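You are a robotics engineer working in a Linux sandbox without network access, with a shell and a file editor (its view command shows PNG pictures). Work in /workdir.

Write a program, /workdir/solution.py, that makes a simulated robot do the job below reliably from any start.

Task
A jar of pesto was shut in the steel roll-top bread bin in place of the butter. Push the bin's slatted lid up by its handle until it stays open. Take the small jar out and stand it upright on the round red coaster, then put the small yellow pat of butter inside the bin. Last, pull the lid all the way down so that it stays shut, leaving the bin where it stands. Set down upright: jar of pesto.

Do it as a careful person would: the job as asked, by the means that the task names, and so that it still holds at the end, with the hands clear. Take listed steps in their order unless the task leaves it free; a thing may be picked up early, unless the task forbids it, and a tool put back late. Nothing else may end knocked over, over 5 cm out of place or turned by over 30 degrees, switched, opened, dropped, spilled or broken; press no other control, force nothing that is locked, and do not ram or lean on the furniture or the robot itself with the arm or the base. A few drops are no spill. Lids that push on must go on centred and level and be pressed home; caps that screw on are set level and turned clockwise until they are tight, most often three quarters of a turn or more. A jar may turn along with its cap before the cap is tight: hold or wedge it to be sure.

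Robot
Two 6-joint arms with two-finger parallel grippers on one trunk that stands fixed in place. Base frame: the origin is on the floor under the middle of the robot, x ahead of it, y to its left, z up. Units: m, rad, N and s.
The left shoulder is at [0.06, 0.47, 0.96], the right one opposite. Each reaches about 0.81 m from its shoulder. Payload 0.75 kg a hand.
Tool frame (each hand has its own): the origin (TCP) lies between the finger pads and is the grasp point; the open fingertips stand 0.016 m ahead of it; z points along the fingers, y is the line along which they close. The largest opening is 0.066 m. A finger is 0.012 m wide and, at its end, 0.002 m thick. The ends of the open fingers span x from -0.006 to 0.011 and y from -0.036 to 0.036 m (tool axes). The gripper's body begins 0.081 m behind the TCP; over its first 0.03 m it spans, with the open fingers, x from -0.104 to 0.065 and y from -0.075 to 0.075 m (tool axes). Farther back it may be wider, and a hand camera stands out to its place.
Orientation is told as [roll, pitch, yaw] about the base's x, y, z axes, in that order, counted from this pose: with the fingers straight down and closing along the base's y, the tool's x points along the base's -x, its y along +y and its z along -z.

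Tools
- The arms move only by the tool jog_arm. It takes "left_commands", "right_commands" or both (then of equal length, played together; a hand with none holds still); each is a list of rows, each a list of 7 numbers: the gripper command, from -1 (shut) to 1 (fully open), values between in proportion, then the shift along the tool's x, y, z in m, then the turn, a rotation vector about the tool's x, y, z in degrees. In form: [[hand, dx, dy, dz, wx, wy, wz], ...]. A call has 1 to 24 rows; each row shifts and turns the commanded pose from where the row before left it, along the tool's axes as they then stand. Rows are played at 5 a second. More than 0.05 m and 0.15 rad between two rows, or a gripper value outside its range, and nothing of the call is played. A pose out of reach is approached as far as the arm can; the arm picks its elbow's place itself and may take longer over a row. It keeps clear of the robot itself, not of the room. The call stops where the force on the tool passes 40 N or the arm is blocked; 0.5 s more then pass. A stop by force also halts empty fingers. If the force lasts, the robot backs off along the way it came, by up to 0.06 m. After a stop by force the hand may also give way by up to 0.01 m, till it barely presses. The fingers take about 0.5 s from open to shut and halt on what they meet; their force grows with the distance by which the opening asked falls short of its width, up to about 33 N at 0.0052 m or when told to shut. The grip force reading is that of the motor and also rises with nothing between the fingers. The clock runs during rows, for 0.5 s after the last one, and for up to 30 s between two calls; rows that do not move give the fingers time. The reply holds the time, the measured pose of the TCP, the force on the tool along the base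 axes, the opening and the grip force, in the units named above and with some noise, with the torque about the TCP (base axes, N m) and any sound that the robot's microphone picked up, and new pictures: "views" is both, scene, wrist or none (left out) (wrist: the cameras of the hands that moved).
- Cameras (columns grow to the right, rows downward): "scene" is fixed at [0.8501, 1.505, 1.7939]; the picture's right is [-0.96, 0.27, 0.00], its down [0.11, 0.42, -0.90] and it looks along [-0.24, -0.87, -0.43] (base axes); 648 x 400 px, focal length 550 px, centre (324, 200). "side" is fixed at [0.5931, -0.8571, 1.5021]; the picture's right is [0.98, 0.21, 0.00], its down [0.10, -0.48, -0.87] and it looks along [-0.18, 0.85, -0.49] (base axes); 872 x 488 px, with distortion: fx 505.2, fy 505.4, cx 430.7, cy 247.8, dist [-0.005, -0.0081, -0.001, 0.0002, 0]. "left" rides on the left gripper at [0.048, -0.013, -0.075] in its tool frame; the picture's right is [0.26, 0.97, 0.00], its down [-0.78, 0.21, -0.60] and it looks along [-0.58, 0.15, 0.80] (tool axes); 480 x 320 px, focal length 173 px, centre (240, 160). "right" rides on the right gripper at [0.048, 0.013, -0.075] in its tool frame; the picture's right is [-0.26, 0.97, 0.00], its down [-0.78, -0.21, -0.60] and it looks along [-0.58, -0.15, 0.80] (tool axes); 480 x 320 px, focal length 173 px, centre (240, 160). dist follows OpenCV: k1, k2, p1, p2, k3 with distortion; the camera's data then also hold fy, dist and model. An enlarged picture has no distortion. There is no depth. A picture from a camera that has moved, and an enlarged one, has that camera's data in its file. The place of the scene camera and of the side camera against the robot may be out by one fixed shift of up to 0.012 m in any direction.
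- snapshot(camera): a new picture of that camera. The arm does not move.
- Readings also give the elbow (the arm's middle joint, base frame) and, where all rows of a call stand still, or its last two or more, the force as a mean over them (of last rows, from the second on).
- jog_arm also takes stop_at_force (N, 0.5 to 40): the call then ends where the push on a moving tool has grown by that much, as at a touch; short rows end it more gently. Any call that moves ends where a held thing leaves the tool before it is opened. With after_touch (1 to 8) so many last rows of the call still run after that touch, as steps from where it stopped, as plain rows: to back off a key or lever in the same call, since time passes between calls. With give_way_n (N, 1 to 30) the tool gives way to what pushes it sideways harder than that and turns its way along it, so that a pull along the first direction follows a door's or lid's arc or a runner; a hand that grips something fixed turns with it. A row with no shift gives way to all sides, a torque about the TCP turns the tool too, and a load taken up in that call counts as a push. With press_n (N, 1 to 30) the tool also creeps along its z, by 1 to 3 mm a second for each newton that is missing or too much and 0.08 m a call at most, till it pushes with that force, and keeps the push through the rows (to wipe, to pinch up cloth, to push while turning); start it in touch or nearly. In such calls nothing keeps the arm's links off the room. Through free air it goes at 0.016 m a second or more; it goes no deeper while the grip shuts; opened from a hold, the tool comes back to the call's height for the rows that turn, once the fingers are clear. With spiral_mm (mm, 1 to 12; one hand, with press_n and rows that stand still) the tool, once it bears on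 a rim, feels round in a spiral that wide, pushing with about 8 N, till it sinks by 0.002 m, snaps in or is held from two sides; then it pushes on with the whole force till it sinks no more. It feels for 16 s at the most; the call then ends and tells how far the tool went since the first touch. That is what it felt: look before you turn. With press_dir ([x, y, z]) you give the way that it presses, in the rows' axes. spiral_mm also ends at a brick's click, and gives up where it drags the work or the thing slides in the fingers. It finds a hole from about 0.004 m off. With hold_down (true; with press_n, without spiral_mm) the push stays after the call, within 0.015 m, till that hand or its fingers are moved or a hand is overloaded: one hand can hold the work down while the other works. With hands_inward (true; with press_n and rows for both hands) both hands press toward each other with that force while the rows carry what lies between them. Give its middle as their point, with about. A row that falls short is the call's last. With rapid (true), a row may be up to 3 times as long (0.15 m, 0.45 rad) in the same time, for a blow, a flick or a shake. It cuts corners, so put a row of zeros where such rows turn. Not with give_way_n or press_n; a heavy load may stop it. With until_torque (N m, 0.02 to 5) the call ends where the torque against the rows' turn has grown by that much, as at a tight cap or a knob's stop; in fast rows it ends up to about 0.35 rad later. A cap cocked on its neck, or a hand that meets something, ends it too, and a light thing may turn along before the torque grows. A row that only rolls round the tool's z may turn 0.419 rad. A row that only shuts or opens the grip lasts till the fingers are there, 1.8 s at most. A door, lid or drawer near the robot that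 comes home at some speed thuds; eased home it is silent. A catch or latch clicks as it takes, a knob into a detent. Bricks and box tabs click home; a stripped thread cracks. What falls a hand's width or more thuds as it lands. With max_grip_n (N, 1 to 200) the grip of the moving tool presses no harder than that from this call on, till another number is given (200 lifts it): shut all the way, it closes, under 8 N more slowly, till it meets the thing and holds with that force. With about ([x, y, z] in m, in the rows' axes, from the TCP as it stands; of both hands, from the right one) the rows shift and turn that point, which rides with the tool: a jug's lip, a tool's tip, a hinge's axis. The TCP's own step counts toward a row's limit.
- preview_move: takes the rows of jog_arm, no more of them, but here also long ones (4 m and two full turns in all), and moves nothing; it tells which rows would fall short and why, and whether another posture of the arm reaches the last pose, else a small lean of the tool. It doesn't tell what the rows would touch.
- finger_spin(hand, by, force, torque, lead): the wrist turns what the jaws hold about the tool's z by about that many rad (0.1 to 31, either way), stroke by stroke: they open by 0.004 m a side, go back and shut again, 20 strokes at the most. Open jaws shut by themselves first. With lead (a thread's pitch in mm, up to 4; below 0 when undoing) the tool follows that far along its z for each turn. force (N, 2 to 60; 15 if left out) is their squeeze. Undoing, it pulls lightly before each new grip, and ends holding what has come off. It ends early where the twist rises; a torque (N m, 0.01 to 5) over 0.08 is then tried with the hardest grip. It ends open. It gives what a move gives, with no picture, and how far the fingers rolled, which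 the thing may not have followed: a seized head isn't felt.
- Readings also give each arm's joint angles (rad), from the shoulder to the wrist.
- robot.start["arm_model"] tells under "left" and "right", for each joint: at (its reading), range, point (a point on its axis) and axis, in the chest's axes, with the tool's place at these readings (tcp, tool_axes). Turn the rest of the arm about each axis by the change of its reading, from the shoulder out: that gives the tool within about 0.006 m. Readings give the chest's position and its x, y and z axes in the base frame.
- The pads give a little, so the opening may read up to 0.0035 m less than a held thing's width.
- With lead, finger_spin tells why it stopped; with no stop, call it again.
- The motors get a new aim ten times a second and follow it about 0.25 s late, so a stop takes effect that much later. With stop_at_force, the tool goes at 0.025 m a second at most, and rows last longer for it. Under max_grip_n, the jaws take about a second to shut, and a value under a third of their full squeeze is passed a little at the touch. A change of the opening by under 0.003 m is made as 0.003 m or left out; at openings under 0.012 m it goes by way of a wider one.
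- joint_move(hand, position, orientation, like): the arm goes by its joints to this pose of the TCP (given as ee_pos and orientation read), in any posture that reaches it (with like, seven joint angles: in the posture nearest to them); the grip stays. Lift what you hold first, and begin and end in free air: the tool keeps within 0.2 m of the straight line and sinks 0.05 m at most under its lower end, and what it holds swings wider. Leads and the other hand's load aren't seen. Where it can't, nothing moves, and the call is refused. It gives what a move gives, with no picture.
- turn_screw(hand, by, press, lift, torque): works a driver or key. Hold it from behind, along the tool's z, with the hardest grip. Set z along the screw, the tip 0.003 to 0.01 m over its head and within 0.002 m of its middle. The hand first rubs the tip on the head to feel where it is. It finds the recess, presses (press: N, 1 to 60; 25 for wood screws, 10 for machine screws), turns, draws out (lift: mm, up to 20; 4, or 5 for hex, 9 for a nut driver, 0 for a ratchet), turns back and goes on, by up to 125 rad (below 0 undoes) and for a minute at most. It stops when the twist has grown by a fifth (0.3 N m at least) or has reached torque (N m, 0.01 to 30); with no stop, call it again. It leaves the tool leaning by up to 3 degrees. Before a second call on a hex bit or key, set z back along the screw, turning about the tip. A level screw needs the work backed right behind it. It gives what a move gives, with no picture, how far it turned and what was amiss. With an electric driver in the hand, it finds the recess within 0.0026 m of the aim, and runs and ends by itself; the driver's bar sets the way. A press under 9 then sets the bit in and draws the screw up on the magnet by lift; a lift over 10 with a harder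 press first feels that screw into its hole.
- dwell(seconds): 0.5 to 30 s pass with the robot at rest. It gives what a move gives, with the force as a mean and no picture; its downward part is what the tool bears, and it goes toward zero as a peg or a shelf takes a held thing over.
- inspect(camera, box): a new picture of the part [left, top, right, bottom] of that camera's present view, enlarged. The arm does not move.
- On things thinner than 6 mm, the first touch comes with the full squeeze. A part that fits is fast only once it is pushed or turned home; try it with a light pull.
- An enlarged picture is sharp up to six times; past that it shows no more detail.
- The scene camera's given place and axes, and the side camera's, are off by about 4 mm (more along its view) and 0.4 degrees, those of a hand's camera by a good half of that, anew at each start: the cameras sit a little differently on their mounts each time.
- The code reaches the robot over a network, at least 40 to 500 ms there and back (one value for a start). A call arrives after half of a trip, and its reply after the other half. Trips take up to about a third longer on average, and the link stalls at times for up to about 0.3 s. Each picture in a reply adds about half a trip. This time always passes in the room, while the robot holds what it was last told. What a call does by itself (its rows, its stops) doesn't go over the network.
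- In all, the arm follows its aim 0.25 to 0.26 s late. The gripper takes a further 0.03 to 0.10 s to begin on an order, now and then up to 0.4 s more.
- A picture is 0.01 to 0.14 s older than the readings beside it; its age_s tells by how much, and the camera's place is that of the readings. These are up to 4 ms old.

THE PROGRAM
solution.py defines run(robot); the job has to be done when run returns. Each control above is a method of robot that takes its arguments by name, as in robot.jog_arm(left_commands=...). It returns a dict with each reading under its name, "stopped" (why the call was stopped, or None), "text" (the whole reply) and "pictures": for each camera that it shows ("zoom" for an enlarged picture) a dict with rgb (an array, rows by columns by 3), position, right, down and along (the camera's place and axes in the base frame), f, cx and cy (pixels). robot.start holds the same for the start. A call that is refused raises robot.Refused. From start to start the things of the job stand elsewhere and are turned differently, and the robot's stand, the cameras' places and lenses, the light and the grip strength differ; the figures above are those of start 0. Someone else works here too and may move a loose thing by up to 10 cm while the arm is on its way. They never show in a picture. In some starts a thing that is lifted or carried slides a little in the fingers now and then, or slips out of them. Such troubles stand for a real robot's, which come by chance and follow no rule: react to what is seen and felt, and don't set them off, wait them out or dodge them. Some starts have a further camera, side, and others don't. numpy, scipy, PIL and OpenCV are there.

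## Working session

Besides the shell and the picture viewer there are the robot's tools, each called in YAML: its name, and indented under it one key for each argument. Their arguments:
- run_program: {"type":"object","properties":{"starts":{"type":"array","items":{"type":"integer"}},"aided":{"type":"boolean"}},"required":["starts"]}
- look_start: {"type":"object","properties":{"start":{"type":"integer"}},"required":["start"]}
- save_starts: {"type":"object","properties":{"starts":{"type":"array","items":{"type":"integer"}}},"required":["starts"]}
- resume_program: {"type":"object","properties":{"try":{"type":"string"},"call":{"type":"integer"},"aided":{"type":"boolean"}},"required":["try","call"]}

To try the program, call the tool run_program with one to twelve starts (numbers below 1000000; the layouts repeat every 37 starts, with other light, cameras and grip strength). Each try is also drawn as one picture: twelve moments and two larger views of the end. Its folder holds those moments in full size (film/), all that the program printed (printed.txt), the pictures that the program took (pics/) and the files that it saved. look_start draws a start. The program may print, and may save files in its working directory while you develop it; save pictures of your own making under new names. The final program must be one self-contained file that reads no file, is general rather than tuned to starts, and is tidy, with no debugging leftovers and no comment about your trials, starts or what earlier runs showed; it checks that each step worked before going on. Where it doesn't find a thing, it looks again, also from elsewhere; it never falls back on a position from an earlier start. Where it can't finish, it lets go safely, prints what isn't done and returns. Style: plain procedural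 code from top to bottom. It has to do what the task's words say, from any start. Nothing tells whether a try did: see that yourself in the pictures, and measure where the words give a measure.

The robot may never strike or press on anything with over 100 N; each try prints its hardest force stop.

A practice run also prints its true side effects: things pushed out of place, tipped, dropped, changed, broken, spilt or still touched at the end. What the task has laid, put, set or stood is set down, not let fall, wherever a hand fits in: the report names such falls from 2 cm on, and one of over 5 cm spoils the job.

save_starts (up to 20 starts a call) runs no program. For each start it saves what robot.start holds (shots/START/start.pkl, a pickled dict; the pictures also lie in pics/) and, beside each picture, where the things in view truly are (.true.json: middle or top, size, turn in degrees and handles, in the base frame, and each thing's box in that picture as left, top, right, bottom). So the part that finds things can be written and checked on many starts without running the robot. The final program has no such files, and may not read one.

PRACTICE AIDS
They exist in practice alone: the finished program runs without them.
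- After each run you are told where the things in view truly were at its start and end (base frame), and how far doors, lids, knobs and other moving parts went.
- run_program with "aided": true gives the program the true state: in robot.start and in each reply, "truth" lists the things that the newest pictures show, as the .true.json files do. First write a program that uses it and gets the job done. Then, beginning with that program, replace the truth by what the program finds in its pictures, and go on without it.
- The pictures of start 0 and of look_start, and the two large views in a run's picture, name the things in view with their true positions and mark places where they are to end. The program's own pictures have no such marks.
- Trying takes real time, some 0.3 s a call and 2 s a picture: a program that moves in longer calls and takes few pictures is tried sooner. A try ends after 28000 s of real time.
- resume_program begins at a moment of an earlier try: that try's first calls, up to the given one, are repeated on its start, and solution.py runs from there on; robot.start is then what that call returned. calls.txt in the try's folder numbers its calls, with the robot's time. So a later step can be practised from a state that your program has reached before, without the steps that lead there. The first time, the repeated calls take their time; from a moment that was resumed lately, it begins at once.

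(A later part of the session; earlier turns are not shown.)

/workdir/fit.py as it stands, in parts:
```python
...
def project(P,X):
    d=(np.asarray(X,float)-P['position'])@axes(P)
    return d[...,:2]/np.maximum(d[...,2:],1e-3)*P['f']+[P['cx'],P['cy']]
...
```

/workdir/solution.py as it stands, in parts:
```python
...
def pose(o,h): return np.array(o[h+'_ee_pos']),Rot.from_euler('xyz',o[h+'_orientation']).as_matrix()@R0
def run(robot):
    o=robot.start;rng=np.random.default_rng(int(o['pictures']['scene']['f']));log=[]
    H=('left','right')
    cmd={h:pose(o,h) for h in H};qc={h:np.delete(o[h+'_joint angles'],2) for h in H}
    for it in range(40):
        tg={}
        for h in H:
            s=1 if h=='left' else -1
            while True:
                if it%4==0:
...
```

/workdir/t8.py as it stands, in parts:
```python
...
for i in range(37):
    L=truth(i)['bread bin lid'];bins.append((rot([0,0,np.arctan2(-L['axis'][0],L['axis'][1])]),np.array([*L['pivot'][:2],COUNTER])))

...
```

```bash
cd /workdir; mkdir -p src; cat > src/a_base.py <<'E'
"""Open the bread bin, stand its jar on the coaster, put the butter in, shut the lid."""
import cv2
import numpy as np
from scipy.spatial.transform import Rotation

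# The bin's own frame: origin on the counter under the hinge's middle, x to the back, y along the hinge.
COUNTER = 0.91
HINGE = np.array([0.0, 0.0, 0.134])
BAR = np.array([-0.1425, 0.0, 0.034])
BIN_FLOOR = 0.006
LID_OPEN = np.radians(105)
JAR_RADIUS, JAR_HEIGHT = 0.025, 0.07
COASTER_RADIUS, COASTER_HEIGHT = 0.045, 0.005
BUTTER = np.array([0.03, 0.024, 0.014])

SHOULDER = {"left": np.array([0.06, 0.47, 0.96]), "right": np.array([0.06, -0.47, 0.96])}
SIDE = {"left": -1, "right": 1}
UPPER_ARM, FOREARM, HAND, ELBOW_KINK = 0.3058, 0.3, 0.1997, 0.1958
TOOL_DOWN = np.diag([-1.0, 1.0, -1.0])
TOOL_AHEAD = np.array([[0.0, 0.0, 1.0], [0.0, 1.0, 0.0], [-1.0, 0.0, 0.0]])
WIDEST = 0.066
UP = np.array([0.0, 0.0, 1.0])

ARM = {"left": {}, "right": {}}
BIN = {}


# ---------------------------------------------------------------- geometry

def rot(vector):
    return Rotation.from_rotvec(vector).as_matrix()


def rotvec(matrix):
    return Rotation.from_matrix(matrix).as_rotvec()


def norm(vector):
    return float(np.linalg.norm(vector))


def tool_axes(heading, pitch, roll=0.0):
    """Fingers pointing along `heading`, `pitch` below level and closing level if not rolled (degrees)."""
    turn = Rotation.from_euler("ZY", [heading, pitch - 90], degrees=True).as_matrix()
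    return turn @ TOOL_DOWN @ rot([0, 0, np.radians(roll)])


def heading_to(hand, point):
    way = point - SHOULDER[hand]
    return np.degrees(np.arctan2(way[1], way[0]))


def from_bin(points):
    return np.asarray(points) @ BIN["axes"].T + BIN["origin"]


def to_bin(points):
    return (np.asarray(points) - BIN["origin"]) @ BIN["axes"]


def with_lid(points, angle):
    """Where points of the shut lid are once it is turned up by `angle`."""
    return (np.asarray(points) - HINGE) @ rot([0, angle, 0]).T + HINGE


def forward(hand, q):
    side = SIDE[hand]
    waist = rot([0, 0, side * q[0]])
    elbow = SHOULDER[hand] + waist @ rot([0, q[1] + ELBOW_KINK, 0]) @ (UPPER_ARM * UP)
    forearm = waist @ rot([0, q[1] + q[2] - np.pi / 2, 0])
    axes = forearm @ rot([side * q[3], 0, 0]) @ rot([0, q[4], 0]) @ rot([side * q[5], 0, 0]) @ TOOL_AHEAD
    return elbow + FOREARM * forearm[:, 0] + HAND * axes[:, 2], axes


def inverse(hand, point, axes):
    """Joint angles for a tool pose; the elbow comes out straight where the pose is out of reach."""
    side = SIDE[hand]
    wrist = point - HAND * axes[:, 2] - SHOULDER[hand]
    bend = np.arccos(np.clip((wrist @ wrist - UPPER_ARM ** 2 - FOREARM ** 2) / (2 * UPPER_ARM * FOREARM), -1, 1))
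    waist = np.arctan2(wrist[1], wrist[0])
    shoulder = (np.arctan2(np.hypot(wrist[0], wrist[1]), wrist[2]) - ELBOW_KINK
                - np.arctan2(FOREARM * np.sin(bend), UPPER_ARM + FOREARM * np.cos(bend)))
    elbow = bend + ELBOW_KINK
    m = (rot([0, 0, waist]) @ rot([0, shoulder + elbow - np.pi / 2, 0])).T @ axes @ TOOL_AHEAD.T
    return np.array([side * waist, shoulder, elbow, side * np.arctan2(m[1, 0], -m[2, 0]),
                     np.arccos(np.clip(m[0, 0], -1, 1)), side * np.arctan2(m[0, 1], m[0, 2])])


E
cat > src/b_move.py <<'E'
# ---------------------------------------------------------------- moving the arms

def note(reply):
    """Keep the newest readings of both arms."""
    for hand, arm in ARM.items():
        if hand + "_ee_pos" in reply:
            arm["point"] = np.array(reply[hand + "_ee_pos"])
            arm["axes"] = Rotation.from_euler("xyz", reply[hand + "_orientation"]).as_matrix() @ TOOL_DOWN
            arm["opening"] = reply[hand + "_opening"]
    return reply


def begin(robot):
    note(robot.start)
    for hand, arm in ARM.items():
        arm.update(aim=(arm["point"], arm["axes"]), home=(arm["point"], arm["axes"]), grip=1.0,
                   lead=np.zeros(6), bias=np.zeros(6), shift=np.zeros(3), twist=np.eye(3))


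def true_pose(hand):
    """The tool's pose as read, corrected by what its camera last showed."""
    arm = ARM[hand]
    return arm["point"] + arm["shift"], arm["twist"] @ arm["axes"]


def joints_for(hand, point, axes):
    arm = ARM[hand]
    return inverse(hand, point - arm["shift"], arm["twist"].T @ axes)


def lead_for(q, way):
    """How far soft joints have to be told past q to get there against sag and friction, moving that way."""
    lever = UPPER_ARM * np.sin(q[1] + ELBOW_KINK) + FOREARM / 2 * np.sin(q[1] + q[2]) + 0.025
    friction = np.array([0.002, 0.0095 + 0.027 * lever, 0.004, 0.001, 0.002, 0.001])
    sag = np.array([0, 0.085 * lever - 0.0065, 0, 0, 0, 0])
    return way * friction - sag


def play(robot, hand, aims, **options):
    """Send commanded poses as rows. Returns why the arm was stopped, or None."""
    arm = ARM[hand]
    rows = []
    for point, axes in aims:
        last_point, last_axes = arm["aim"]
        shift, turn = point - last_point, rotvec(last_axes.T @ axes)
        parts = int(max(norm(shift) / 0.048, norm(turn) / 0.145)) + 1
        for k in range(parts):
            step = (last_axes @ rot(turn * k / parts)).T @ shift / parts
            rows.append([float(v) for v in (arm["grip"], *step, *np.degrees(turn / parts))])
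        arm["aim"] = point, axes
    for part in np.array_split(rows, -(-len(rows) // 24)):
        reply = note(robot.jog_arm(**{hand + "_commands": part.tolist()}, **options))
        if reply["stopped"]:
            trace("stopped", hand, reply["stopped"])
            arm["aim"] = arm["point"], arm["axes"]
            return reply["stopped"]
    return None


def travel(robot, hand, poses, speed=0.12, free=True):
    """Go along straight lines through true poses. Returns why the arm was stopped, or None."""
    arm = ARM[hand]
    point, axes = true_pose(hand)
    q = joints_for(hand, point, axes)
    start, turned_at, path = q, q.copy(), []
    for goal, goal_axes in poses:
        turn = rotvec(goal_axes @ axes.T)
        shares = np.linspace(0, 1, 25)
        qs = np.array([joints_for(hand, point + s * (goal - point), rot(s * turn) @ axes) for s in shares])
        qs = np.unwrap(np.vstack([q, qs]), axis=0)[1:]
        stretch = np.clip((qs[1:, 2:3] - 0.3) / 0.8, 0.3, 1.0)
        joint_time = (np.abs(np.diff(qs, axis=0)) / stretch / [0.5, 0.35, 0.5, 0.8, 0.7, 0.9]).max(axis=1)
        clock = np.r_[0, np.cumsum(np.maximum(joint_time, norm(goal - point) / 24 / speed) + 1e-6)]
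        for t in np.linspace(0, clock[-1], int(clock[-1] / 0.2) + 2)[1:]:
            path.append(np.array([np.interp(t, clock, column) for column in qs.T]))
        point, axes, q = goal, goal_axes, qs[-1]
    aims = []
    for q in path:
        moved = np.abs(q - turned_at) > 0.002
        arm["lead"][moved] = np.sign(q - turned_at)[moved]
        turned_at[moved] = q[moved]
        aims.append(forward(hand, q + lead_for(q, arm["lead"]) + arm["bias"]))
    stopped = play(robot, hand, aims + aims[-1:])
    if free and not stopped:
        now = joints_for(hand, *true_pose(hand))
        error = (q - now + np.pi) % (2 * np.pi) - np.pi
        learnt = (np.abs(now - start) > 0.003) | (error * arm["lead"] > 0.002)
        arm["bias"] = np.clip(arm["bias"] + 0.7 * error * learnt, -0.02, 0.02)
    return stopped


def move(robot, hand, poses, speed=0.12, within=0.012):
    """Travel through free air and close in on the last pose. True if the tool got there."""
    for attempt in range(4):
        stopped = travel(robot, hand, poses, speed)
        miss = norm(true_pose(hand)[0] - poses[-1][0])
        trace("move", hand, attempt, np.round((true_pose(hand)[0] - poses[-1][0]) * 1000, 1))
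        if not stopped and miss < within:
            return True
        here = true_pose(hand)[0]
        nearest = int(np.argmin([norm(point - here) for point, _ in poses])) if stopped else len(poses) - 1
        poses, speed = poses[nearest:], speed / 2 if stopped else speed
    return not stopped and miss < within + 0.006


def set_fingers(robot, hand, width, force=200):
    """Open or shut the fingers with the arm at rest. Returns the opening that is read then."""
    arm = ARM[hand]
    arm["grip"] = 2 * width / WIDEST - 1
    play(robot, hand, [arm["aim"]] * (3 if force == 200 else 7), max_grip_n=force)
    return arm["opening"]


E
cat > src/c_see.py <<'E'
# ---------------------------------------------------------------- pictures

def straightened(picture):
    if picture.get("dist") is None:
        return picture
    lens = np.array([[picture["f"], 0, picture["cx"]], [0, picture.get("fy", picture["f"]), picture["cy"]], [0, 0, 1]])
    plain = lens.copy()
    plain[1, 1] = picture["f"]
    return dict(picture, rgb=cv2.undistort(picture["rgb"], lens, np.array(picture["dist"], float), None, plain), dist=None)


def camera_axes(picture):
    return np.array([picture["right"], picture["down"], picture["along"]]).T


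def project(picture, points):
    seen = (np.asarray(points) - picture["position"]) @ camera_axes(picture)
    return seen[..., :2] / np.maximum(seen[..., 2:], 1e-3) * picture["f"] + [picture["cx"], picture["cy"]]


def fixed_picture(robot, camera):
    return straightened(robot.snapshot(camera=camera)["pictures"][camera])


def hand_picture(robot, hand):
    """A picture from a hand's camera, with the camera's place corrected like the tool's."""
    picture = dict(note(robot.snapshot(camera=hand))["pictures"][hand])
    arm = ARM[hand]
    picture["position"] = arm["point"] + arm["shift"] + arm["twist"] @ (picture["position"] - arm["point"])
    for axis in ("right", "down", "along"):
        picture[axis] = arm["twist"] @ picture[axis]
    return picture


def finger_mask(rgb):
    dark = (cv2.GaussianBlur(rgb.max(axis=2), (0, 0), 1.5) < 38).astype(np.uint8)
    dark = cv2.morphologyEx(dark, cv2.MORPH_OPEN, np.ones((5, 5), np.uint8))
    count, labels, stats, _ = cv2.connectedComponentsWithStats(dark)
    fingers = [i for i in range(1, count) if stats[i, 4] > 3000 and stats[i, 1] + stats[i, 3] >= len(rgb) - 60]
    return cv2.dilate(np.isin(labels, fingers).astype(np.uint8), np.ones((7, 7), np.uint8)) > 0


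def edge_fields(rgb, widths, hidden=None):
    """For each width, 16 maps (one per direction) that are high within that many pixels of such an edge."""
    grey = cv2.GaussianBlur(np.sqrt(rgb.astype(np.float32).mean(axis=2) + 8), (0, 0), 0.8)
    gx, gy = 100 * cv2.Sobel(grey, cv2.CV_32F, 1, 0), 100 * cv2.Sobel(grey, cv2.CV_32F, 0, 1)
    low = max(35.0, 1.3 * np.percentile(np.hypot(gx, gy), 35))
    edges = cv2.Canny(gx.astype(np.int16), gy.astype(np.int16), low, 2 * low, L2gradient=True) > 0
    if hidden is not None:
        edges &= ~hidden
    across = np.arctan2(cv2.GaussianBlur(2 * gx * gy, (0, 0), 1.5), cv2.GaussianBlur(gx * gx - gy * gy, (0, 0), 1.5)) / 2
    distances = []
    for k in range(16):
        along = np.abs((across - k * np.pi / 16) % np.pi - np.pi / 2) < 0.19
        distances.append(np.minimum(cv2.distanceTransform((~(edges & along)).astype(np.uint8), cv2.DIST_L2, 3), 100))
    fields = {}
    for width in set(widths):
        size = int(8 * width + 15) | 1
        near = np.exp(-0.5 * (np.array(distances) / width) ** 2)
        field = np.array([one - 0.8 * cv2.blur(one, (size, size)) for one in near], np.float32)
        if hidden is not None:
            field[:, hidden] = 0.1
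        field[:, [0, -1], :] = field[:, :, [0, -1]] = 0.05
        fields[width] = field
    return [fields[width] for width in widths]


def edge_points(lines, spacing):
    """Points and directions along lines given as (from, to, weight)."""
    points, ways = [], []
    for first, last, weight in lines:
        first, last = np.asarray(first), np.asarray(last)
        count = max(1, round(norm(last - first) * weight / spacing))
        points.append(first + np.outer((np.arange(count) + 0.5) / count, last - first))
        ways.append(np.tile(last - first, (count, 1)))
    return np.vstack(points).T.astype(np.float32), np.vstack(ways).T.astype(np.float32)


def edge_match(picture, field, model, turns, origins):
    """How well a model's edges lie on the picture's, for each of many poses."""
    camera = camera_axes(picture)
    turns = (camera.T @ turns).astype(np.float32)
    origins = ((origins - picture["position"]) @ camera).astype(np.float32)
    scores = []
    for i in range(0, len(turns), 1000):
        seen, way = turns[i:i + 1000] @ model[0] + origins[i:i + 1000, :, None], turns[i:i + 1000] @ model[1]
        depth = np.maximum(seen[:, 2], 1e-3)
        x, y = seen[:, 0] / depth, seen[:, 1] / depth
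        direction = np.round(np.arctan2(way[:, 1] - y * way[:, 2], way[:, 0] - x * way[:, 2]) * (16 / np.pi))
        column = np.clip(x * picture["f"] + picture["cx"], 0, field.shape[2] - 1).astype(int)
        row = np.clip(y * picture["f"] + picture["cy"], 0, field.shape[1] - 1).astype(int)
        scores.append(field[direction.astype(int) % 16, row, column].mean(axis=1))
    return np.concatenate(scores)


def search(score, spread, stages, count):
    """Maximise score(guesses, stage) round zero by keeping and varying the best of many guesses."""
    random = np.random.default_rng(0)
    guesses = random.uniform(-1, 1, (count, len(spread))) * spread
    for k, stage in enumerate(stages):
        scores = score(guesses, stage)
        best = guesses[np.argsort(-scores)[:max(10, int(200 * 0.6 ** k))]]
        a, b, c = best[random.integers(len(best), size=(3, 1500))]
        noise = random.normal(size=a.shape) * spread * 0.12 * 0.65 ** k
        guesses = np.vstack([best, a + 0.3 * (b - c) * random.random((1500, 1)) + noise * random.random((1500, 1))])
    return best[0], float(scores.max())


# ---------------------------------------------------------------- seeing the bin

def lid_lines(eye, angle):
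    """The edges of the lid and its handle that show from `eye`, in the bin's frame."""
    eye = with_lid(eye, -angle)
    arc = np.linspace(0, np.pi / 2, 9)
    rim = np.c_[-0.005 - 0.117 * np.cos(arc), 0 * arc, 0.011 + 0.12 * np.sin(arc)]
    half = np.array([0, 0.185, 0])
    middle = (arc[1:] + arc[:-1]) / 2
    sight = (eye - rim[:8]) * [1, 0, 1]
    facing = (sight[:, 2] * np.sin(middle) - sight[:, 0] * np.cos(middle)) / np.linalg.norm(sight, axis=1)
    shows = facing > 0.12 if angle < 0.5 else np.abs(facing) > 0.12
    lines = [(rim[i] - half, rim[i] + half, 1) for i in range(9) if shows[min(i, 7)] and shows[max(i - 1, 0)]]
    lines += [(rim[i] + s * half, rim[i + 1] + s * half, 3) for i in range(8) for s in (-1, 1)
              if shows[i] or eye[1] * s > 0.25]
    if facing[0] > -0.1:
        for first, last in (([0, -0.038, 0], [0, 0.038, 0]), ([0.008, -0.05, 0], [0.02, -0.05, 0]),
                            ([0.008, 0.05, 0], [0.02, 0.05, 0])):
            first, last = BAR + first, BAR + last
            flank = np.cross(last - first, eye - first)
            lines += [(first + s * flank / norm(flank), last + s * flank / norm(flank), 3) for s in (-0.0045, 0.0045)]
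    return [(with_lid(first, angle), with_lid(last, angle), weight) for first, last, weight in lines]


def bin_lines(eye, angle):
    """The edges of the whole bin that show from `eye`, in the bin's frame."""
    lines = lid_lines(eye, angle)
    if angle < 0.5 and eye[2] > 0.127 + 0.3 * abs(eye[0]):
        lines += [([x, -0.178, 0.125], [x, 0.178, 0.125], 1) for x in (0.013, 0.112)]
        lines += [([0.01, y, 0.125], [0.112, y, 0.125], 2) for y in (-0.182, 0.182)]
    for y in (-0.182, 0.182):
        if eye[1] * np.sign(y) > 0.3:
            lines += [([0.112, y, 0], [0.112, y, 0.125], 1), ([-0.116, y, 0], [0.112, y, 0], 1)]
    return lines


def bin_in_fixed_picture(picture):
    """The shut bin's origin and heading as one fixed camera sees it, and how well that fits."""
    ahead = np.array([0.58, 0.0, COUNTER])
    model = edge_points(bin_lines(picture["position"] - ahead, 0.0), 0.025)
    scale = picture["f"] / norm(picture["position"] - ahead)
    fields = edge_fields(picture["rgb"], [max(1.0, w * scale) for w in (0.005, 0.005, 0.004, 0.003, 0.003, 0.002, 0.002, 0.002)])

    def score(guesses, field):
        return edge_match(picture, field, model, rot(guesses * UP), ahead + guesses * [1, 1, 0])

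    best, fit = search(score, np.array([0.18, 0.45, 0.45]), fields, 60000)
    return ahead + best * [1, 1, 0], best[2], fit


def find_bin(robot):
    """Set BIN from the fixed cameras, trusting each most across its line of sight."""
    cameras = [camera for camera in ("scene", "side") if camera in robot.start["pictures"]]
    found = {}
    for camera in cameras:
        picture = straightened(robot.start["pictures"][camera])
        found[camera] = (*bin_in_fixed_picture(picture), picture["position"])
    best = max(found.values(), key=lambda one: one[2])
    found = {camera: one for camera, one in found.items() if one[2] > 0.22 and norm(one[0] - best[0]) < 0.06}
    if not found:
        return False
    trust = []
    for origin, _, _, eye in found.values():
        sight = (origin - eye) / norm(origin - eye)
        trust.append((np.eye(3) - np.outer(sight, sight))[:2, :2])
    place = np.linalg.solve(sum(trust), sum(t @ one[0][:2] for t, one in zip(trust, found.values())))
    BIN.update(origin=np.r_[place, COUNTER], axes=rot(UP * np.mean([one[1] for one in found.values()])), lid=0.0,
               seen_by={camera: one[:2] for camera, one in found.items()})
    trace("bin", BIN["origin"], np.degrees(rotvec(BIN["axes"])[2]), [round(one[2], 2) for one in found.values()])
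    return True


def sight_on_bin(robot, hand, shift, turn):
    """Correct the hand's pose, by up to about so much, so that its camera sees the bin where BIN has it."""
    arm = ARM[hand]
    picture = hand_picture(robot, hand)
    point = true_pose(hand)[0]
    lines = bin_lines(to_bin(picture["position"]), BIN["lid"])
    model = edge_points(lines, 0.015)
    fields = edge_fields(picture["rgb"], [4, 3, 3, 2.5, 2, 2, 1.5, 1.5, 1.2, 1.2, 1.2, 1.2], finger_mask(picture["rgb"]))

    def poses(guesses):
        back = rot(-guesses[:, 3:])
        return back @ BIN["axes"], point + (back @ (BIN["origin"] - point - guesses[:, :3])[:, :, None])[:, :, 0]

    def score(guesses, field):
        return edge_match(picture, field, model, *poses(guesses))

    best, fit = search(score, np.repeat([shift, turn], 3), fields, 40000)
    trace_fit(picture, lines, *poses(best[None]))
    trace("sight", hand, round(fit, 2), np.round(best[:3] * 1000, 1), np.round(np.degrees(best[3:]), 1))
    if fit < 0.22:
        return False
    arm["shift"], arm["twist"] = arm["shift"] + best[:3], rot(best[3:]) @ arm["twist"]
    trace("   total", np.round(arm["shift"] * 1000, 1), np.round(np.degrees(rotvec(arm["twist"])), 1))
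    return True


E
cat > src/d_lid.py <<'E'
# ---------------------------------------------------------------- the lid

def handle_pose(angle, back=0.0, above=0.0):
    """The left tool's pose for holding the handle's bar with the lid at `angle`, or short of that by `back`."""
    bar = with_lid(BAR, angle)
    way = bar - to_bin(SHOULDER["left"])
    slant = np.radians(max(-32, np.degrees(np.arctan2(way[1], way[0])) + np.interp(angle, [1.0, 1.8], [28, 10])))
    pitch = np.radians(np.interp(angle, [0, LID_OPEN], [15, 37]))
    closing = np.array([np.sin(pitch), 0, np.cos(pitch)])
    fingers = np.array([np.cos(slant) * np.cos(pitch), np.sin(slant), -np.cos(slant) * np.sin(pitch)])
    axes = np.c_[np.cross(closing, fingers), closing, fingers]
    return from_bin(bar - (back + 0.003) * fingers + above * closing), BIN["axes"] @ axes


def handle_arc(start, end):
    return [handle_pose(angle) for angle in np.linspace(start, end, int(abs(end - start) / 0.1) + 2)[1:]]


E
cat > src/z_dev.py <<'E'
import pickle as _pickle
_LOG = []
_T = [0.0]
def trace(*a):
    print(f"[{_T[0]:.0f}]", *a)
def trace_fit(picture, lines, turns, origins):
    im = cv2.resize(picture["rgb"], None, fx=1.25, fy=1.25, interpolation=cv2.INTER_CUBIC)
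    for p, q, k in lines:
        W = np.linspace(p, q, 12) @ turns[0].T + origins[0]
        W = W[(W - picture["position"]) @ picture["along"] > 0.02]
        if len(W) > 1:
            cv2.polylines(im, [np.round((project(picture, W) * 1.25 - .5) * 16).astype(np.int32)], False, (0, 255, 0), 1, cv2.LINE_AA, 4)
    trace_picture("fit", im)
def trace_picture(name, im):
    cv2.imwrite(f"dbg_{len(_LOG):03d}_{name}.jpg", np.ascontiguousarray(im[:, :, ::-1]))
def _truth(name):
    for _, _, r, _ in _LOG[::-1]:
        for t in r.get("truth") or []:
            if t["name"] == name: return t
class _Spy:
    def __init__(s, r):
        s.r, s.start, s.Refused = r, r.start, r.Refused
        _LOG.append(("start", {}, r.start, None))
    def __getattr__(s, n):
        def f(**k):
            import copy
            state = copy.deepcopy((ARM, BIN))
            o = getattr(s.r, n)(**k)
            _T[0] = o.get("time_s", _T[0])
            _LOG.append((n, k, o, state))
            return o
        return f
_run = run
def run(robot):
    try:
        _run(_Spy(robot))
    finally:
        _pickle.dump(_LOG, open("log.pkl", "wb"))
E
cat > src/x_test.py <<'E'
def run(robot):
    begin(robot)
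    find_bin(robot)
    L = _truth("bread bin lid"); trace("truth", L["pivot"], np.degrees(np.arctan2(-L["axis"][0], L["axis"][1])))
    look = from_bin([-0.23, 0.03, 0.17])
    move(robot, "left", [(look, tool_axes(heading_to("left", look) + 25, 62))])
    sight_on_bin(robot, "left", 0.03, 0.13)
    move(robot, "left", [(from_bin([-0.23, 0.03, 0.11]), handle_pose(0.0)[1] @ rot([0, -0.0, 0]) ), handle_pose(0, 0.05)], within=0.005)
    sight_on_bin(robot, "left", 0.012, 0.05)
    set_fingers(robot, "left", 0.034)
    move(robot, "left", [handle_pose(0, 0.03)], within=0.003)
    sight_on_bin(robot, "left", 0.006, 0.03)
    move(robot, "left", [handle_pose(0, 0.0)], 0.04, within=0.003)
    sight_on_bin(robot, "left", 0.006, 0.03)
    trace("opening", set_fingers(robot, "left", 0.0, 6))
    for a, b in ((0, 25), (25, 50), (50, 75), (75, 90), (90, 103)):
        travel(robot, "left", handle_arc(np.radians(a), np.radians(b)), 0.07, free=False)
        r = note(robot.jog_arm(left_commands=[[-1, 0, 0, 0, 0, 0, 0]], views="both"))
        trace(b, "lid", _truth("bread bin lid")["now"], _truth("bread bin lid")["pivot"], np.round((true_pose("left")[0] - handle_pose(np.radians(b))[0]) * 1000, 1), r["left_wrist_force"], r["left_opening"], r["text"][r["text"].find("sound"):][:60])
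    set_fingers(robot, "left", 0.02)
    move(robot, "left", [handle_pose(np.radians(103), 0.04, 0.003)], 0.04)
    robot.dwell(seconds=2)
    robot.snapshot(camera="scene"); robot.snapshot(camera="left")
    trace("lid", _truth("bread bin lid"))
    set_fingers(robot, "left", 0.066)
    p = from_bin([-0.24, 0.02, 0.2])
    move(robot, "left", [(from_bin([-0.2, 0.05, 0.3]), tool_axes(-25, 45, 40)), (p, tool_axes(-20, 55)), (from_bin([-0.2, -0.02, 0.12]), tool_axes(-20, 50))])
    robot.snapshot(camera="left")
    move(robot, "left", [(from_bin([-0.16, -0.03, 0.08]), tool_axes(-20, 35))])
    robot.snapshot(camera="left")
    move(robot, "left", [(p, tool_axes(-20, 55)), ARM["left"]["home"]])
    move(robot, "right", [(from_bin([-0.22, -0.2, 0.17]), tool_axes(30, 50)), (from_bin([-0.2, -0.13, 0.12]), tool_axes(20, 45))])
    robot.snapshot(camera="right")
    move(robot, "right", [(from_bin([-0.15, -0.1, 0.08]), tool_axes(20, 30))])
    robot.snapshot(camera="right")
    for cam in ("scene", "side"):
        P = robot.start["pictures"][cam]
        u = project(P, from_bin([0, 0, 0.12])); r = 0.33 * P["f"] / norm(BIN["origin"] - P["position"])
        H, W = P["rgb"].shape[:2]
        robot.inspect(camera=cam, box=[max(0, int(u[0] - r)), max(0, int(u[1] - r * 0.7)), min(W, int(u[0] + r)), min(H, int(u[1] + r * 0.7))])
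E
cat > mont.py <<'E'
import sys,glob,cv2,numpy as np
def mont(fs,cols=3,w=600,h=400,out='/workdir/v/a.png'):
    ims=[]
    for f in fs:
        im=cv2.imread(f);s=min(w/im.shape[1],h/im.shape[0]);im=cv2.resize(im,None,fx=s,fy=s,interpolation=cv2.INTER_AREA if s<1 else cv2.INTER_CUBIC)
        o=np.zeros((h,w,3),np.uint8);o[:im.shape[0],:im.shape[1]]=im[:h,:w]
        cv2.putText(o,f.replace('runs/','').replace('pics/','').replace('start','s'),(3,h-6),0,0.45,(0,255,255),1);ims.append(o)
    while len(ims)%cols: ims.append(np.zeros((h,w,3),np.uint8))
    cv2.imwrite(out,np.vstack([np.hstack(ims[i:i+cols]) for i in range(0,len(ims),cols)]))
if __name__=='__main__':
    cols=int(sys.argv[1]);w=int(sys.argv[2]);mont(sys.argv[3:],cols,w,w*2//3)
E
cat src/[a-d]_*.py src/x_test.py src/z_dev.py > solution.py; python3 -c "import solution"
```

```text
(no output)
```

run_program:
  starts: [2]
  aided: true

```text
start 2: the program ran to its end; ended at 63 s after 38 calls; force stops 0; side effects: none; picture: runs/008_start2/film.png
truly, at the start (base frame, m): bread bin lid middle [0.523, 0.15, 0.992], turned to -0.0 degrees (shut 0.0, open 105.0); jar of pesto middle [0.56, 0.08, 0.951], turned -90.0 degrees; cork coaster middle [0.637, -0.154, 0.912], turned -110.0 degrees; butter pat middle [0.543, -0.2, 0.917], turned -26.0 degrees; pasta roller gap dial middle [0.602, -0.711, 0.985], turned to 0.0 degrees (shut 0.0, open 120.0)
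truly, at the end (base frame, m): bread bin lid middle [0.567, 0.155, 1.13], turned to 91.6 degrees (shut 0.0, open 105.0); jar of pesto middle [0.567, 0.085, 0.951], turned -91.0 degrees; cork coaster middle [0.637, -0.154, 0.912], turned -110.0 degrees; butter pat middle [0.543, -0.2, 0.917], turned -26.0 degrees; bread bin top [0.614, 0.154, 0.916], turned -91.0 degrees; bread bin middle [0.615, 0.154, 0.973], turned -91.0 degrees; walnut middle [0.759, 0.275, 0.924], turned -90.0 degrees; spring scale middle [0.858, 0.13, 0.985], turned -90.0 degrees; spring scale pan middle [0.86, 0.13, 1.089], slid to -0.0 (shut -0.002, open 0.022)
truly, parts that move: bread bin lid turns from 0 (shut) to 105 (open) degrees: -0 at the start, -0 to 95.8 on the way, 91.6 at the end; pasta roller gap dial turns from 0 (shut) to 120 (open) degrees: 0 at the start, 0 to 0 on the way, 0 at the end; baking top drawer slides from 0 (shut) to 377 (open) mm: 0 at the start, 0 to 0 on the way, 0 at the end; spring scale pan slides from -2 (shut) to 22 (open) mm: -0 at the start, -0 to -0 on the way, -0 at the end; nut cracker ram slides from 0 (shut) to 35 (open) mm: -0 at the start, -0 to -0 on the way, -0 at the end; baking second drawer slides from 0 (shut) to 377 (open) mm: 0 at the start, 0 to 0 on the way, 0 at the end; nut cracker lever turns from 0 (shut) to 80 (open) degrees: -0 at the start, -0 to -0 on the way, -0 at the end; spring scale needle turns from 0 (shut) to 320 (open) degrees: -0 at the start, -0 to -0 on the way, -0 at the end
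[0] bin [0.60726343 0.15125077 0.91      ] 0.013252032358761625 [0.44, 0.49]
[0] truth [0.608, 0.15, 1.044] -0.0
[5] move left 0 [-1.6  0.4 -2.9]
[5] sight left 0.37 [9.  3.2 3.5] [4.7 0.4 0.4]
[5]    total [9.  3.2 3.5] [4.7 0.4 0.4]
[10] move left 0 [0.9 3.9 0.5]
[10] sight left 0.3 [-9.6 -5.6 11.8] [-3.1 -1.  -3.2]
[10]    total [-0.6 -2.3 15.3] [ 1.6 -0.7 -2.7]
[13] move left 0 [1.3 0.9 1.1]
[13] sight left 0.28 [ 1.6  6.2 -2. ] [-0.1 -0.2 -1.4]
[13]    total [ 1.1  3.9 13.3] [ 1.6 -1.  -4.1]
[16] move left 0 [ 0.3  0.4 -0.7]
[16] sight left 0.28 [ 0.6 -3.2 -1.3] [ 0.2 -0.7  0.7]
[16]    total [ 1.6  0.7 12. ] [ 1.8 -1.7 -3.5]
[20] opening 0.0044
[23] 25 lid 22.3 [0.606, 0.152, 1.044] [-2.7 -2.9 -7.9] [0.1, -3.6, -13.3] 0.0046 ]
[27] 50 lid 45.8 [0.61, 0.153, 1.044] [-4.1 -5.8 -8. ] [-3.4, -1.3, -13.0] 0.0044 ]
[31] 75 lid 69.1 [0.615, 0.155, 1.044] [-5.7 -6.4 -4.1] [-14.7, 7.6, -6.3] 0.0046 ]
[34] 90 lid 83.9 [0.616, 0.154, 1.044] [-4.7 -7.4  1.8] [-11.1, 2.6, 0.5] 0.0042 ]
[36] 103 lid 95.8 [0.616, 0.154, 1.044] [-5.3 -6.4  2.7] [-5.9, 0.1, 2.3] 0.0032 ]
[40] move left 0 [-0.1 -1.9  1.1]
[42] lid {'name': 'bread bin lid', 'centre': [0.572, 0.155, 1.133], 'handles': [[0.527, 0.156, 1.196]], 'moves': 'turns', 'axis': [0.02, 1.0, 0.0], 'pivot': [0.617, 0.154, 1.044], 'now': 94.8, 'shut_open': [0.0, 105.0]}
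[48] move left 0 [-0.4  0.2 -0.4]
[50] move left 0 [1.1 0.8 0.7]
[55] move left 0 [ 0.9  0.3 -1.9]
[61] move right 0 [-0.3 -1.3 -1.2]
[63] move right 0 [-0.3 -0.4  2.7]
```

```bash
cd /workdir; R=runs/008_start2; ls $R $R/pics | grep -v json | tr '\n' ' '; python3 mont.py 3 600 $R/dbg_*.jpg $(ls $R/pics/*left.png | tail -n +6 | sed -n '1p;3p;5p;6p;7p;8p') $(ls $R/pics/*right.png | tail -2)
```

```text
runs/008_start2: calls.txt dbg_003_fit.jpg dbg_005_fit.jpg dbg_008_fit.jpg dbg_010_fit.jpg film film.png log.pkl pics printed.txt solution.py  runs/008_start2/pics: 000_left.png 000_right.png 000_scene.png 000_side.png 002_left.png 005_left.png 008_left.png 011_left.png 015_left.png 015_scene.png 017_left.png 017_scene.png 019_left.png 019_scene.png 021_left.png 021_scene.png 023_left.png 023_scene.png 028_scene.png 029_left.png 033_left.png 035_left.png 041_right.png 043_right.png 044_zoom.png 045_zoom.png 
```

View /workdir/v/a.png

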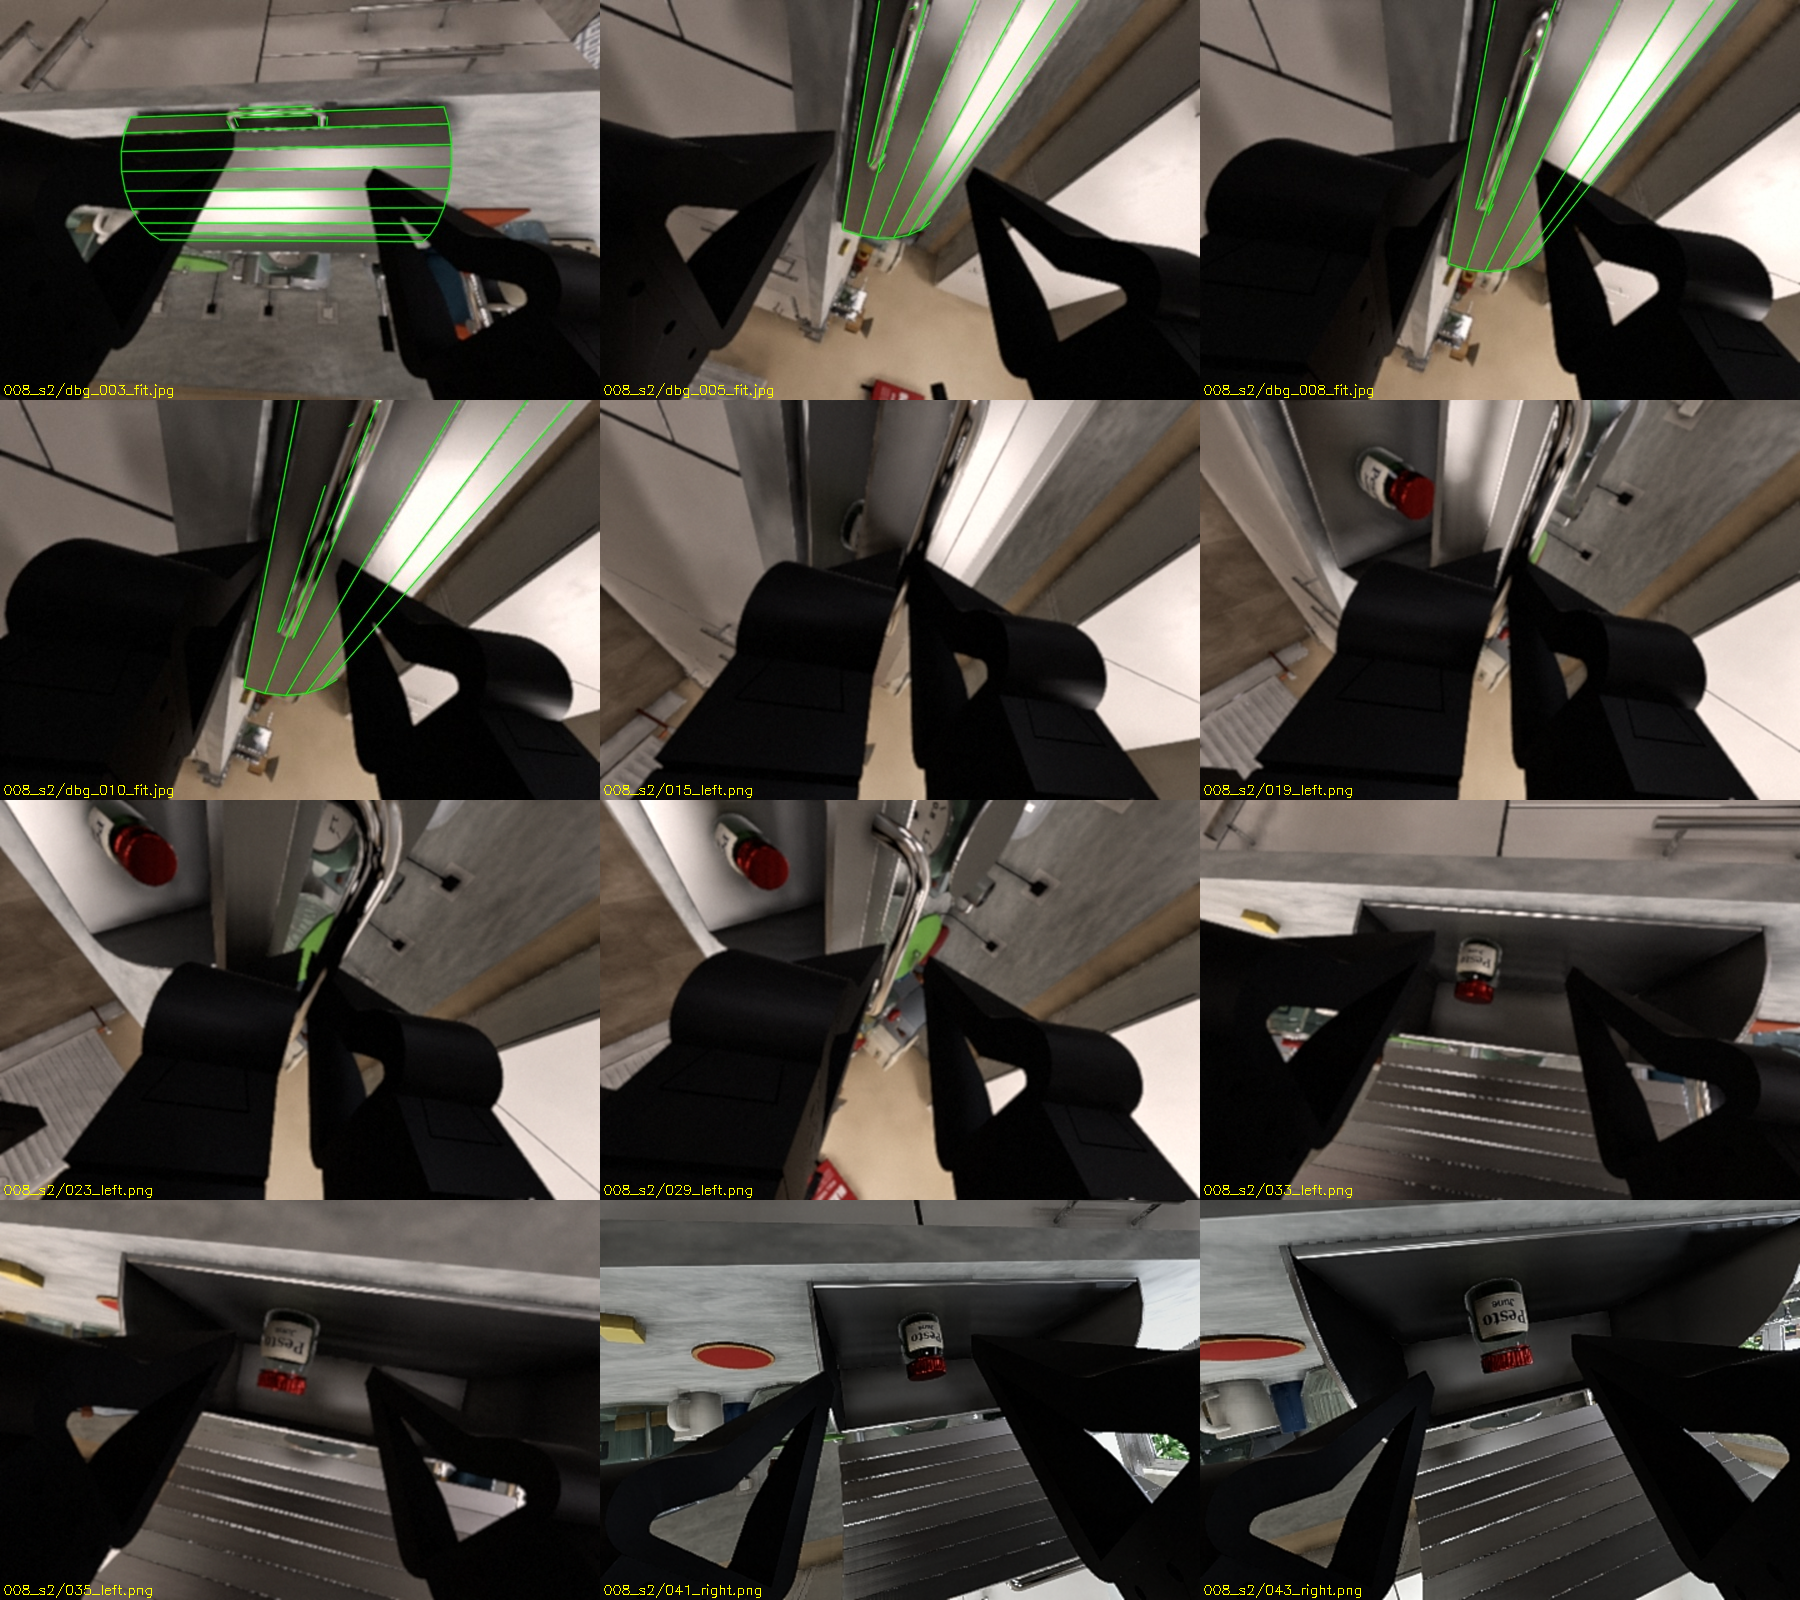

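```bash
cd /workdir; cat > src/c_zplan.py <<'E'
# ---------------------------------------------------------------- room for the hand

def block(x, y, z, step=0.015):
    grid = [np.linspace(a, b, int(np.ceil((b - a) / step)) + 1) for a, b in (x, y, z)]
    return np.stack(np.meshgrid(*grid), -1).reshape(-1, 3)


def hand_points(hand, width):
    """Points on the fingers, rail, both camera bodies and wrist, in tool axes."""
    fingers = []
    for z in np.linspace(0.016, -0.08, 9):
        broad = np.interp(z, [-0.08, -0.06, -0.045, 0.016], [0.012, 0.02, 0.029, 0.006])
        faces = np.interp(z, [-0.08, 0.016], [0.005, 0]), np.interp(z, [-0.08, -0.045, 0.016], [0.025, 0.024, 0.002])
        fingers += [[x, s * (width / 2 + y), z] for x in (-broad, 0, broad) for y in faces for s in (-1, 1)]
    camera = 0.013 * SIDE[hand]
    return np.vstack([fingers, block((-0.032, 0.032), (-0.075, 0.075), (-0.111, -0.081)),
                      block((0.04, 0.065), (camera - 0.012, camera + 0.012), (-0.095, -0.07)),
                      block((-0.104, -0.05), (-0.022, 0.022), (-0.125, -0.075), 0.02),
                      block((-0.035, 0.035), (-0.04, 0.04), (-0.24, -0.12), 0.03)])


def bin_gap(points):
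    """How far each point is from the bin's walls, roof and lid."""
    local = to_bin(points)
    x, y, z = local[:, 0], np.abs(local[:, 1]), local[:, 2]
    outside = np.where(x < 0, np.hypot(x, np.maximum(z - 0.01, 0)) - 0.116, np.maximum(z - 0.127, x - 0.112))
    wall = np.hypot(np.maximum(outside, 0), np.maximum(np.abs(y - 0.178) - 0.005, 0))
    beside = np.maximum(y - 0.183, 0)
    roof = np.linalg.norm([np.maximum(np.abs(x - 0.0625) - 0.0495, 0), z - 0.123, beside], axis=0)
    back = np.linalg.norm([x - 0.106, np.maximum(z - 0.125, 0), beside], axis=0)
    shut = with_lid(local, -BIN["lid"]) - [-0.005, 0, 0.011]
    arc = np.clip(np.arctan2(shut[:, 2], -shut[:, 0]), 0, np.pi / 2)
    lid = np.linalg.norm([shut[:, 0] + 0.117 * np.cos(arc), shut[:, 2] - 0.119 * np.sin(arc), beside], axis=0)
    return np.min([wall, roof, back, lid], axis=0)


def floor_gap(points):
    """How far each point is above the counter or the bin's floor, or in front of the counter."""
    x, y, z = to_bin(points).T
    ground = np.where((np.abs(y) < 0.19) & (x > -0.125), BIN_FLOOR, 0)
    return np.hypot(np.maximum(-0.16 - x, 0), np.maximum(z - ground, 0))


E
cat > src/x_test.py <<'E'
def run(robot):
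    begin(robot)
    find_bin(robot)
    L = _truth("bread bin lid")
    BIN.update(origin=np.r_[L["pivot"][:2], COUNTER], axes=rot(UP * np.arctan2(-L["axis"][0], L["axis"][1])))
    rng = np.random.default_rng(1)
    for hand in ("left", "right"):
        H = hand_points(hand, 0.066); s = -SIDE[hand]
        first = from_bin([-0.23, 0.03 * s, 0.17])
        move(robot, hand, [(first, tool_axes(heading_to(hand, first) + 25 * s, 62))])
        n = 0
        for it in range(20000):
            p = from_bin([rng.uniform(-0.28, -0.17), rng.uniform(-0.1, 0.1), rng.uniform(0.03, 0.27)])
            R = tool_axes(rng.uniform(-30, 30) - 15 * s, rng.uniform(10, 80), rng.uniform(-100, 100))
            q = inverse(hand, p, R)
            cam = p + R @ [0.048, 0.013 * SIDE[hand], -0.075]; along = R @ [-0.58, -0.15 * SIDE[hand], 0.8]
            v = from_bin(BAR + [0.02, 0, 0.02]) - cam
            look = R @ [-0.25, 0, 0.97]
            if v @ look / norm(v) < 0.95 or v @ BIN["axes"][:, 0] / np.hypot(*v[:2]) < 0.85 or q[2] < 0.9 or q[4] < 0.4 or q[4] > 1.9 or abs(q[3]) > 2.4 or abs(q[5]) > 2.6: continue
            p0, R0 = true_pose(hand); w = rotvec(R @ R0.T); ok = True
            for t in np.linspace(0, 1, 12):
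                pt, Rt = p0 + t * (p - p0), rot(t * w) @ R0
                X = H @ Rt.T + pt; qt = inverse(hand, pt, Rt)
                if bin_gap(X).min() < 0.045 or floor_gap(X).min() < 0.04 or X[:, 2].min() < 0.93 or qt[4] < 0.3 or qt[2] < 0.85 or abs(qt[3]) > 2.6 or abs(qt[5]) > 2.8: ok = False; break
            if not ok: continue
            move(robot, hand, [(p, R)])
            note(robot.snapshot(camera=hand)); n += 1
            if n == 14: break
        move(robot, hand, [(first, tool_axes(heading_to(hand, first) + 25 * s, 62)), ARM[hand]["home"]])
E
cat src/[a-d]_*.py src/x_test.py src/z_dev.py > solution.py; python3 -c "import solution"
```

```text
(no output)
```

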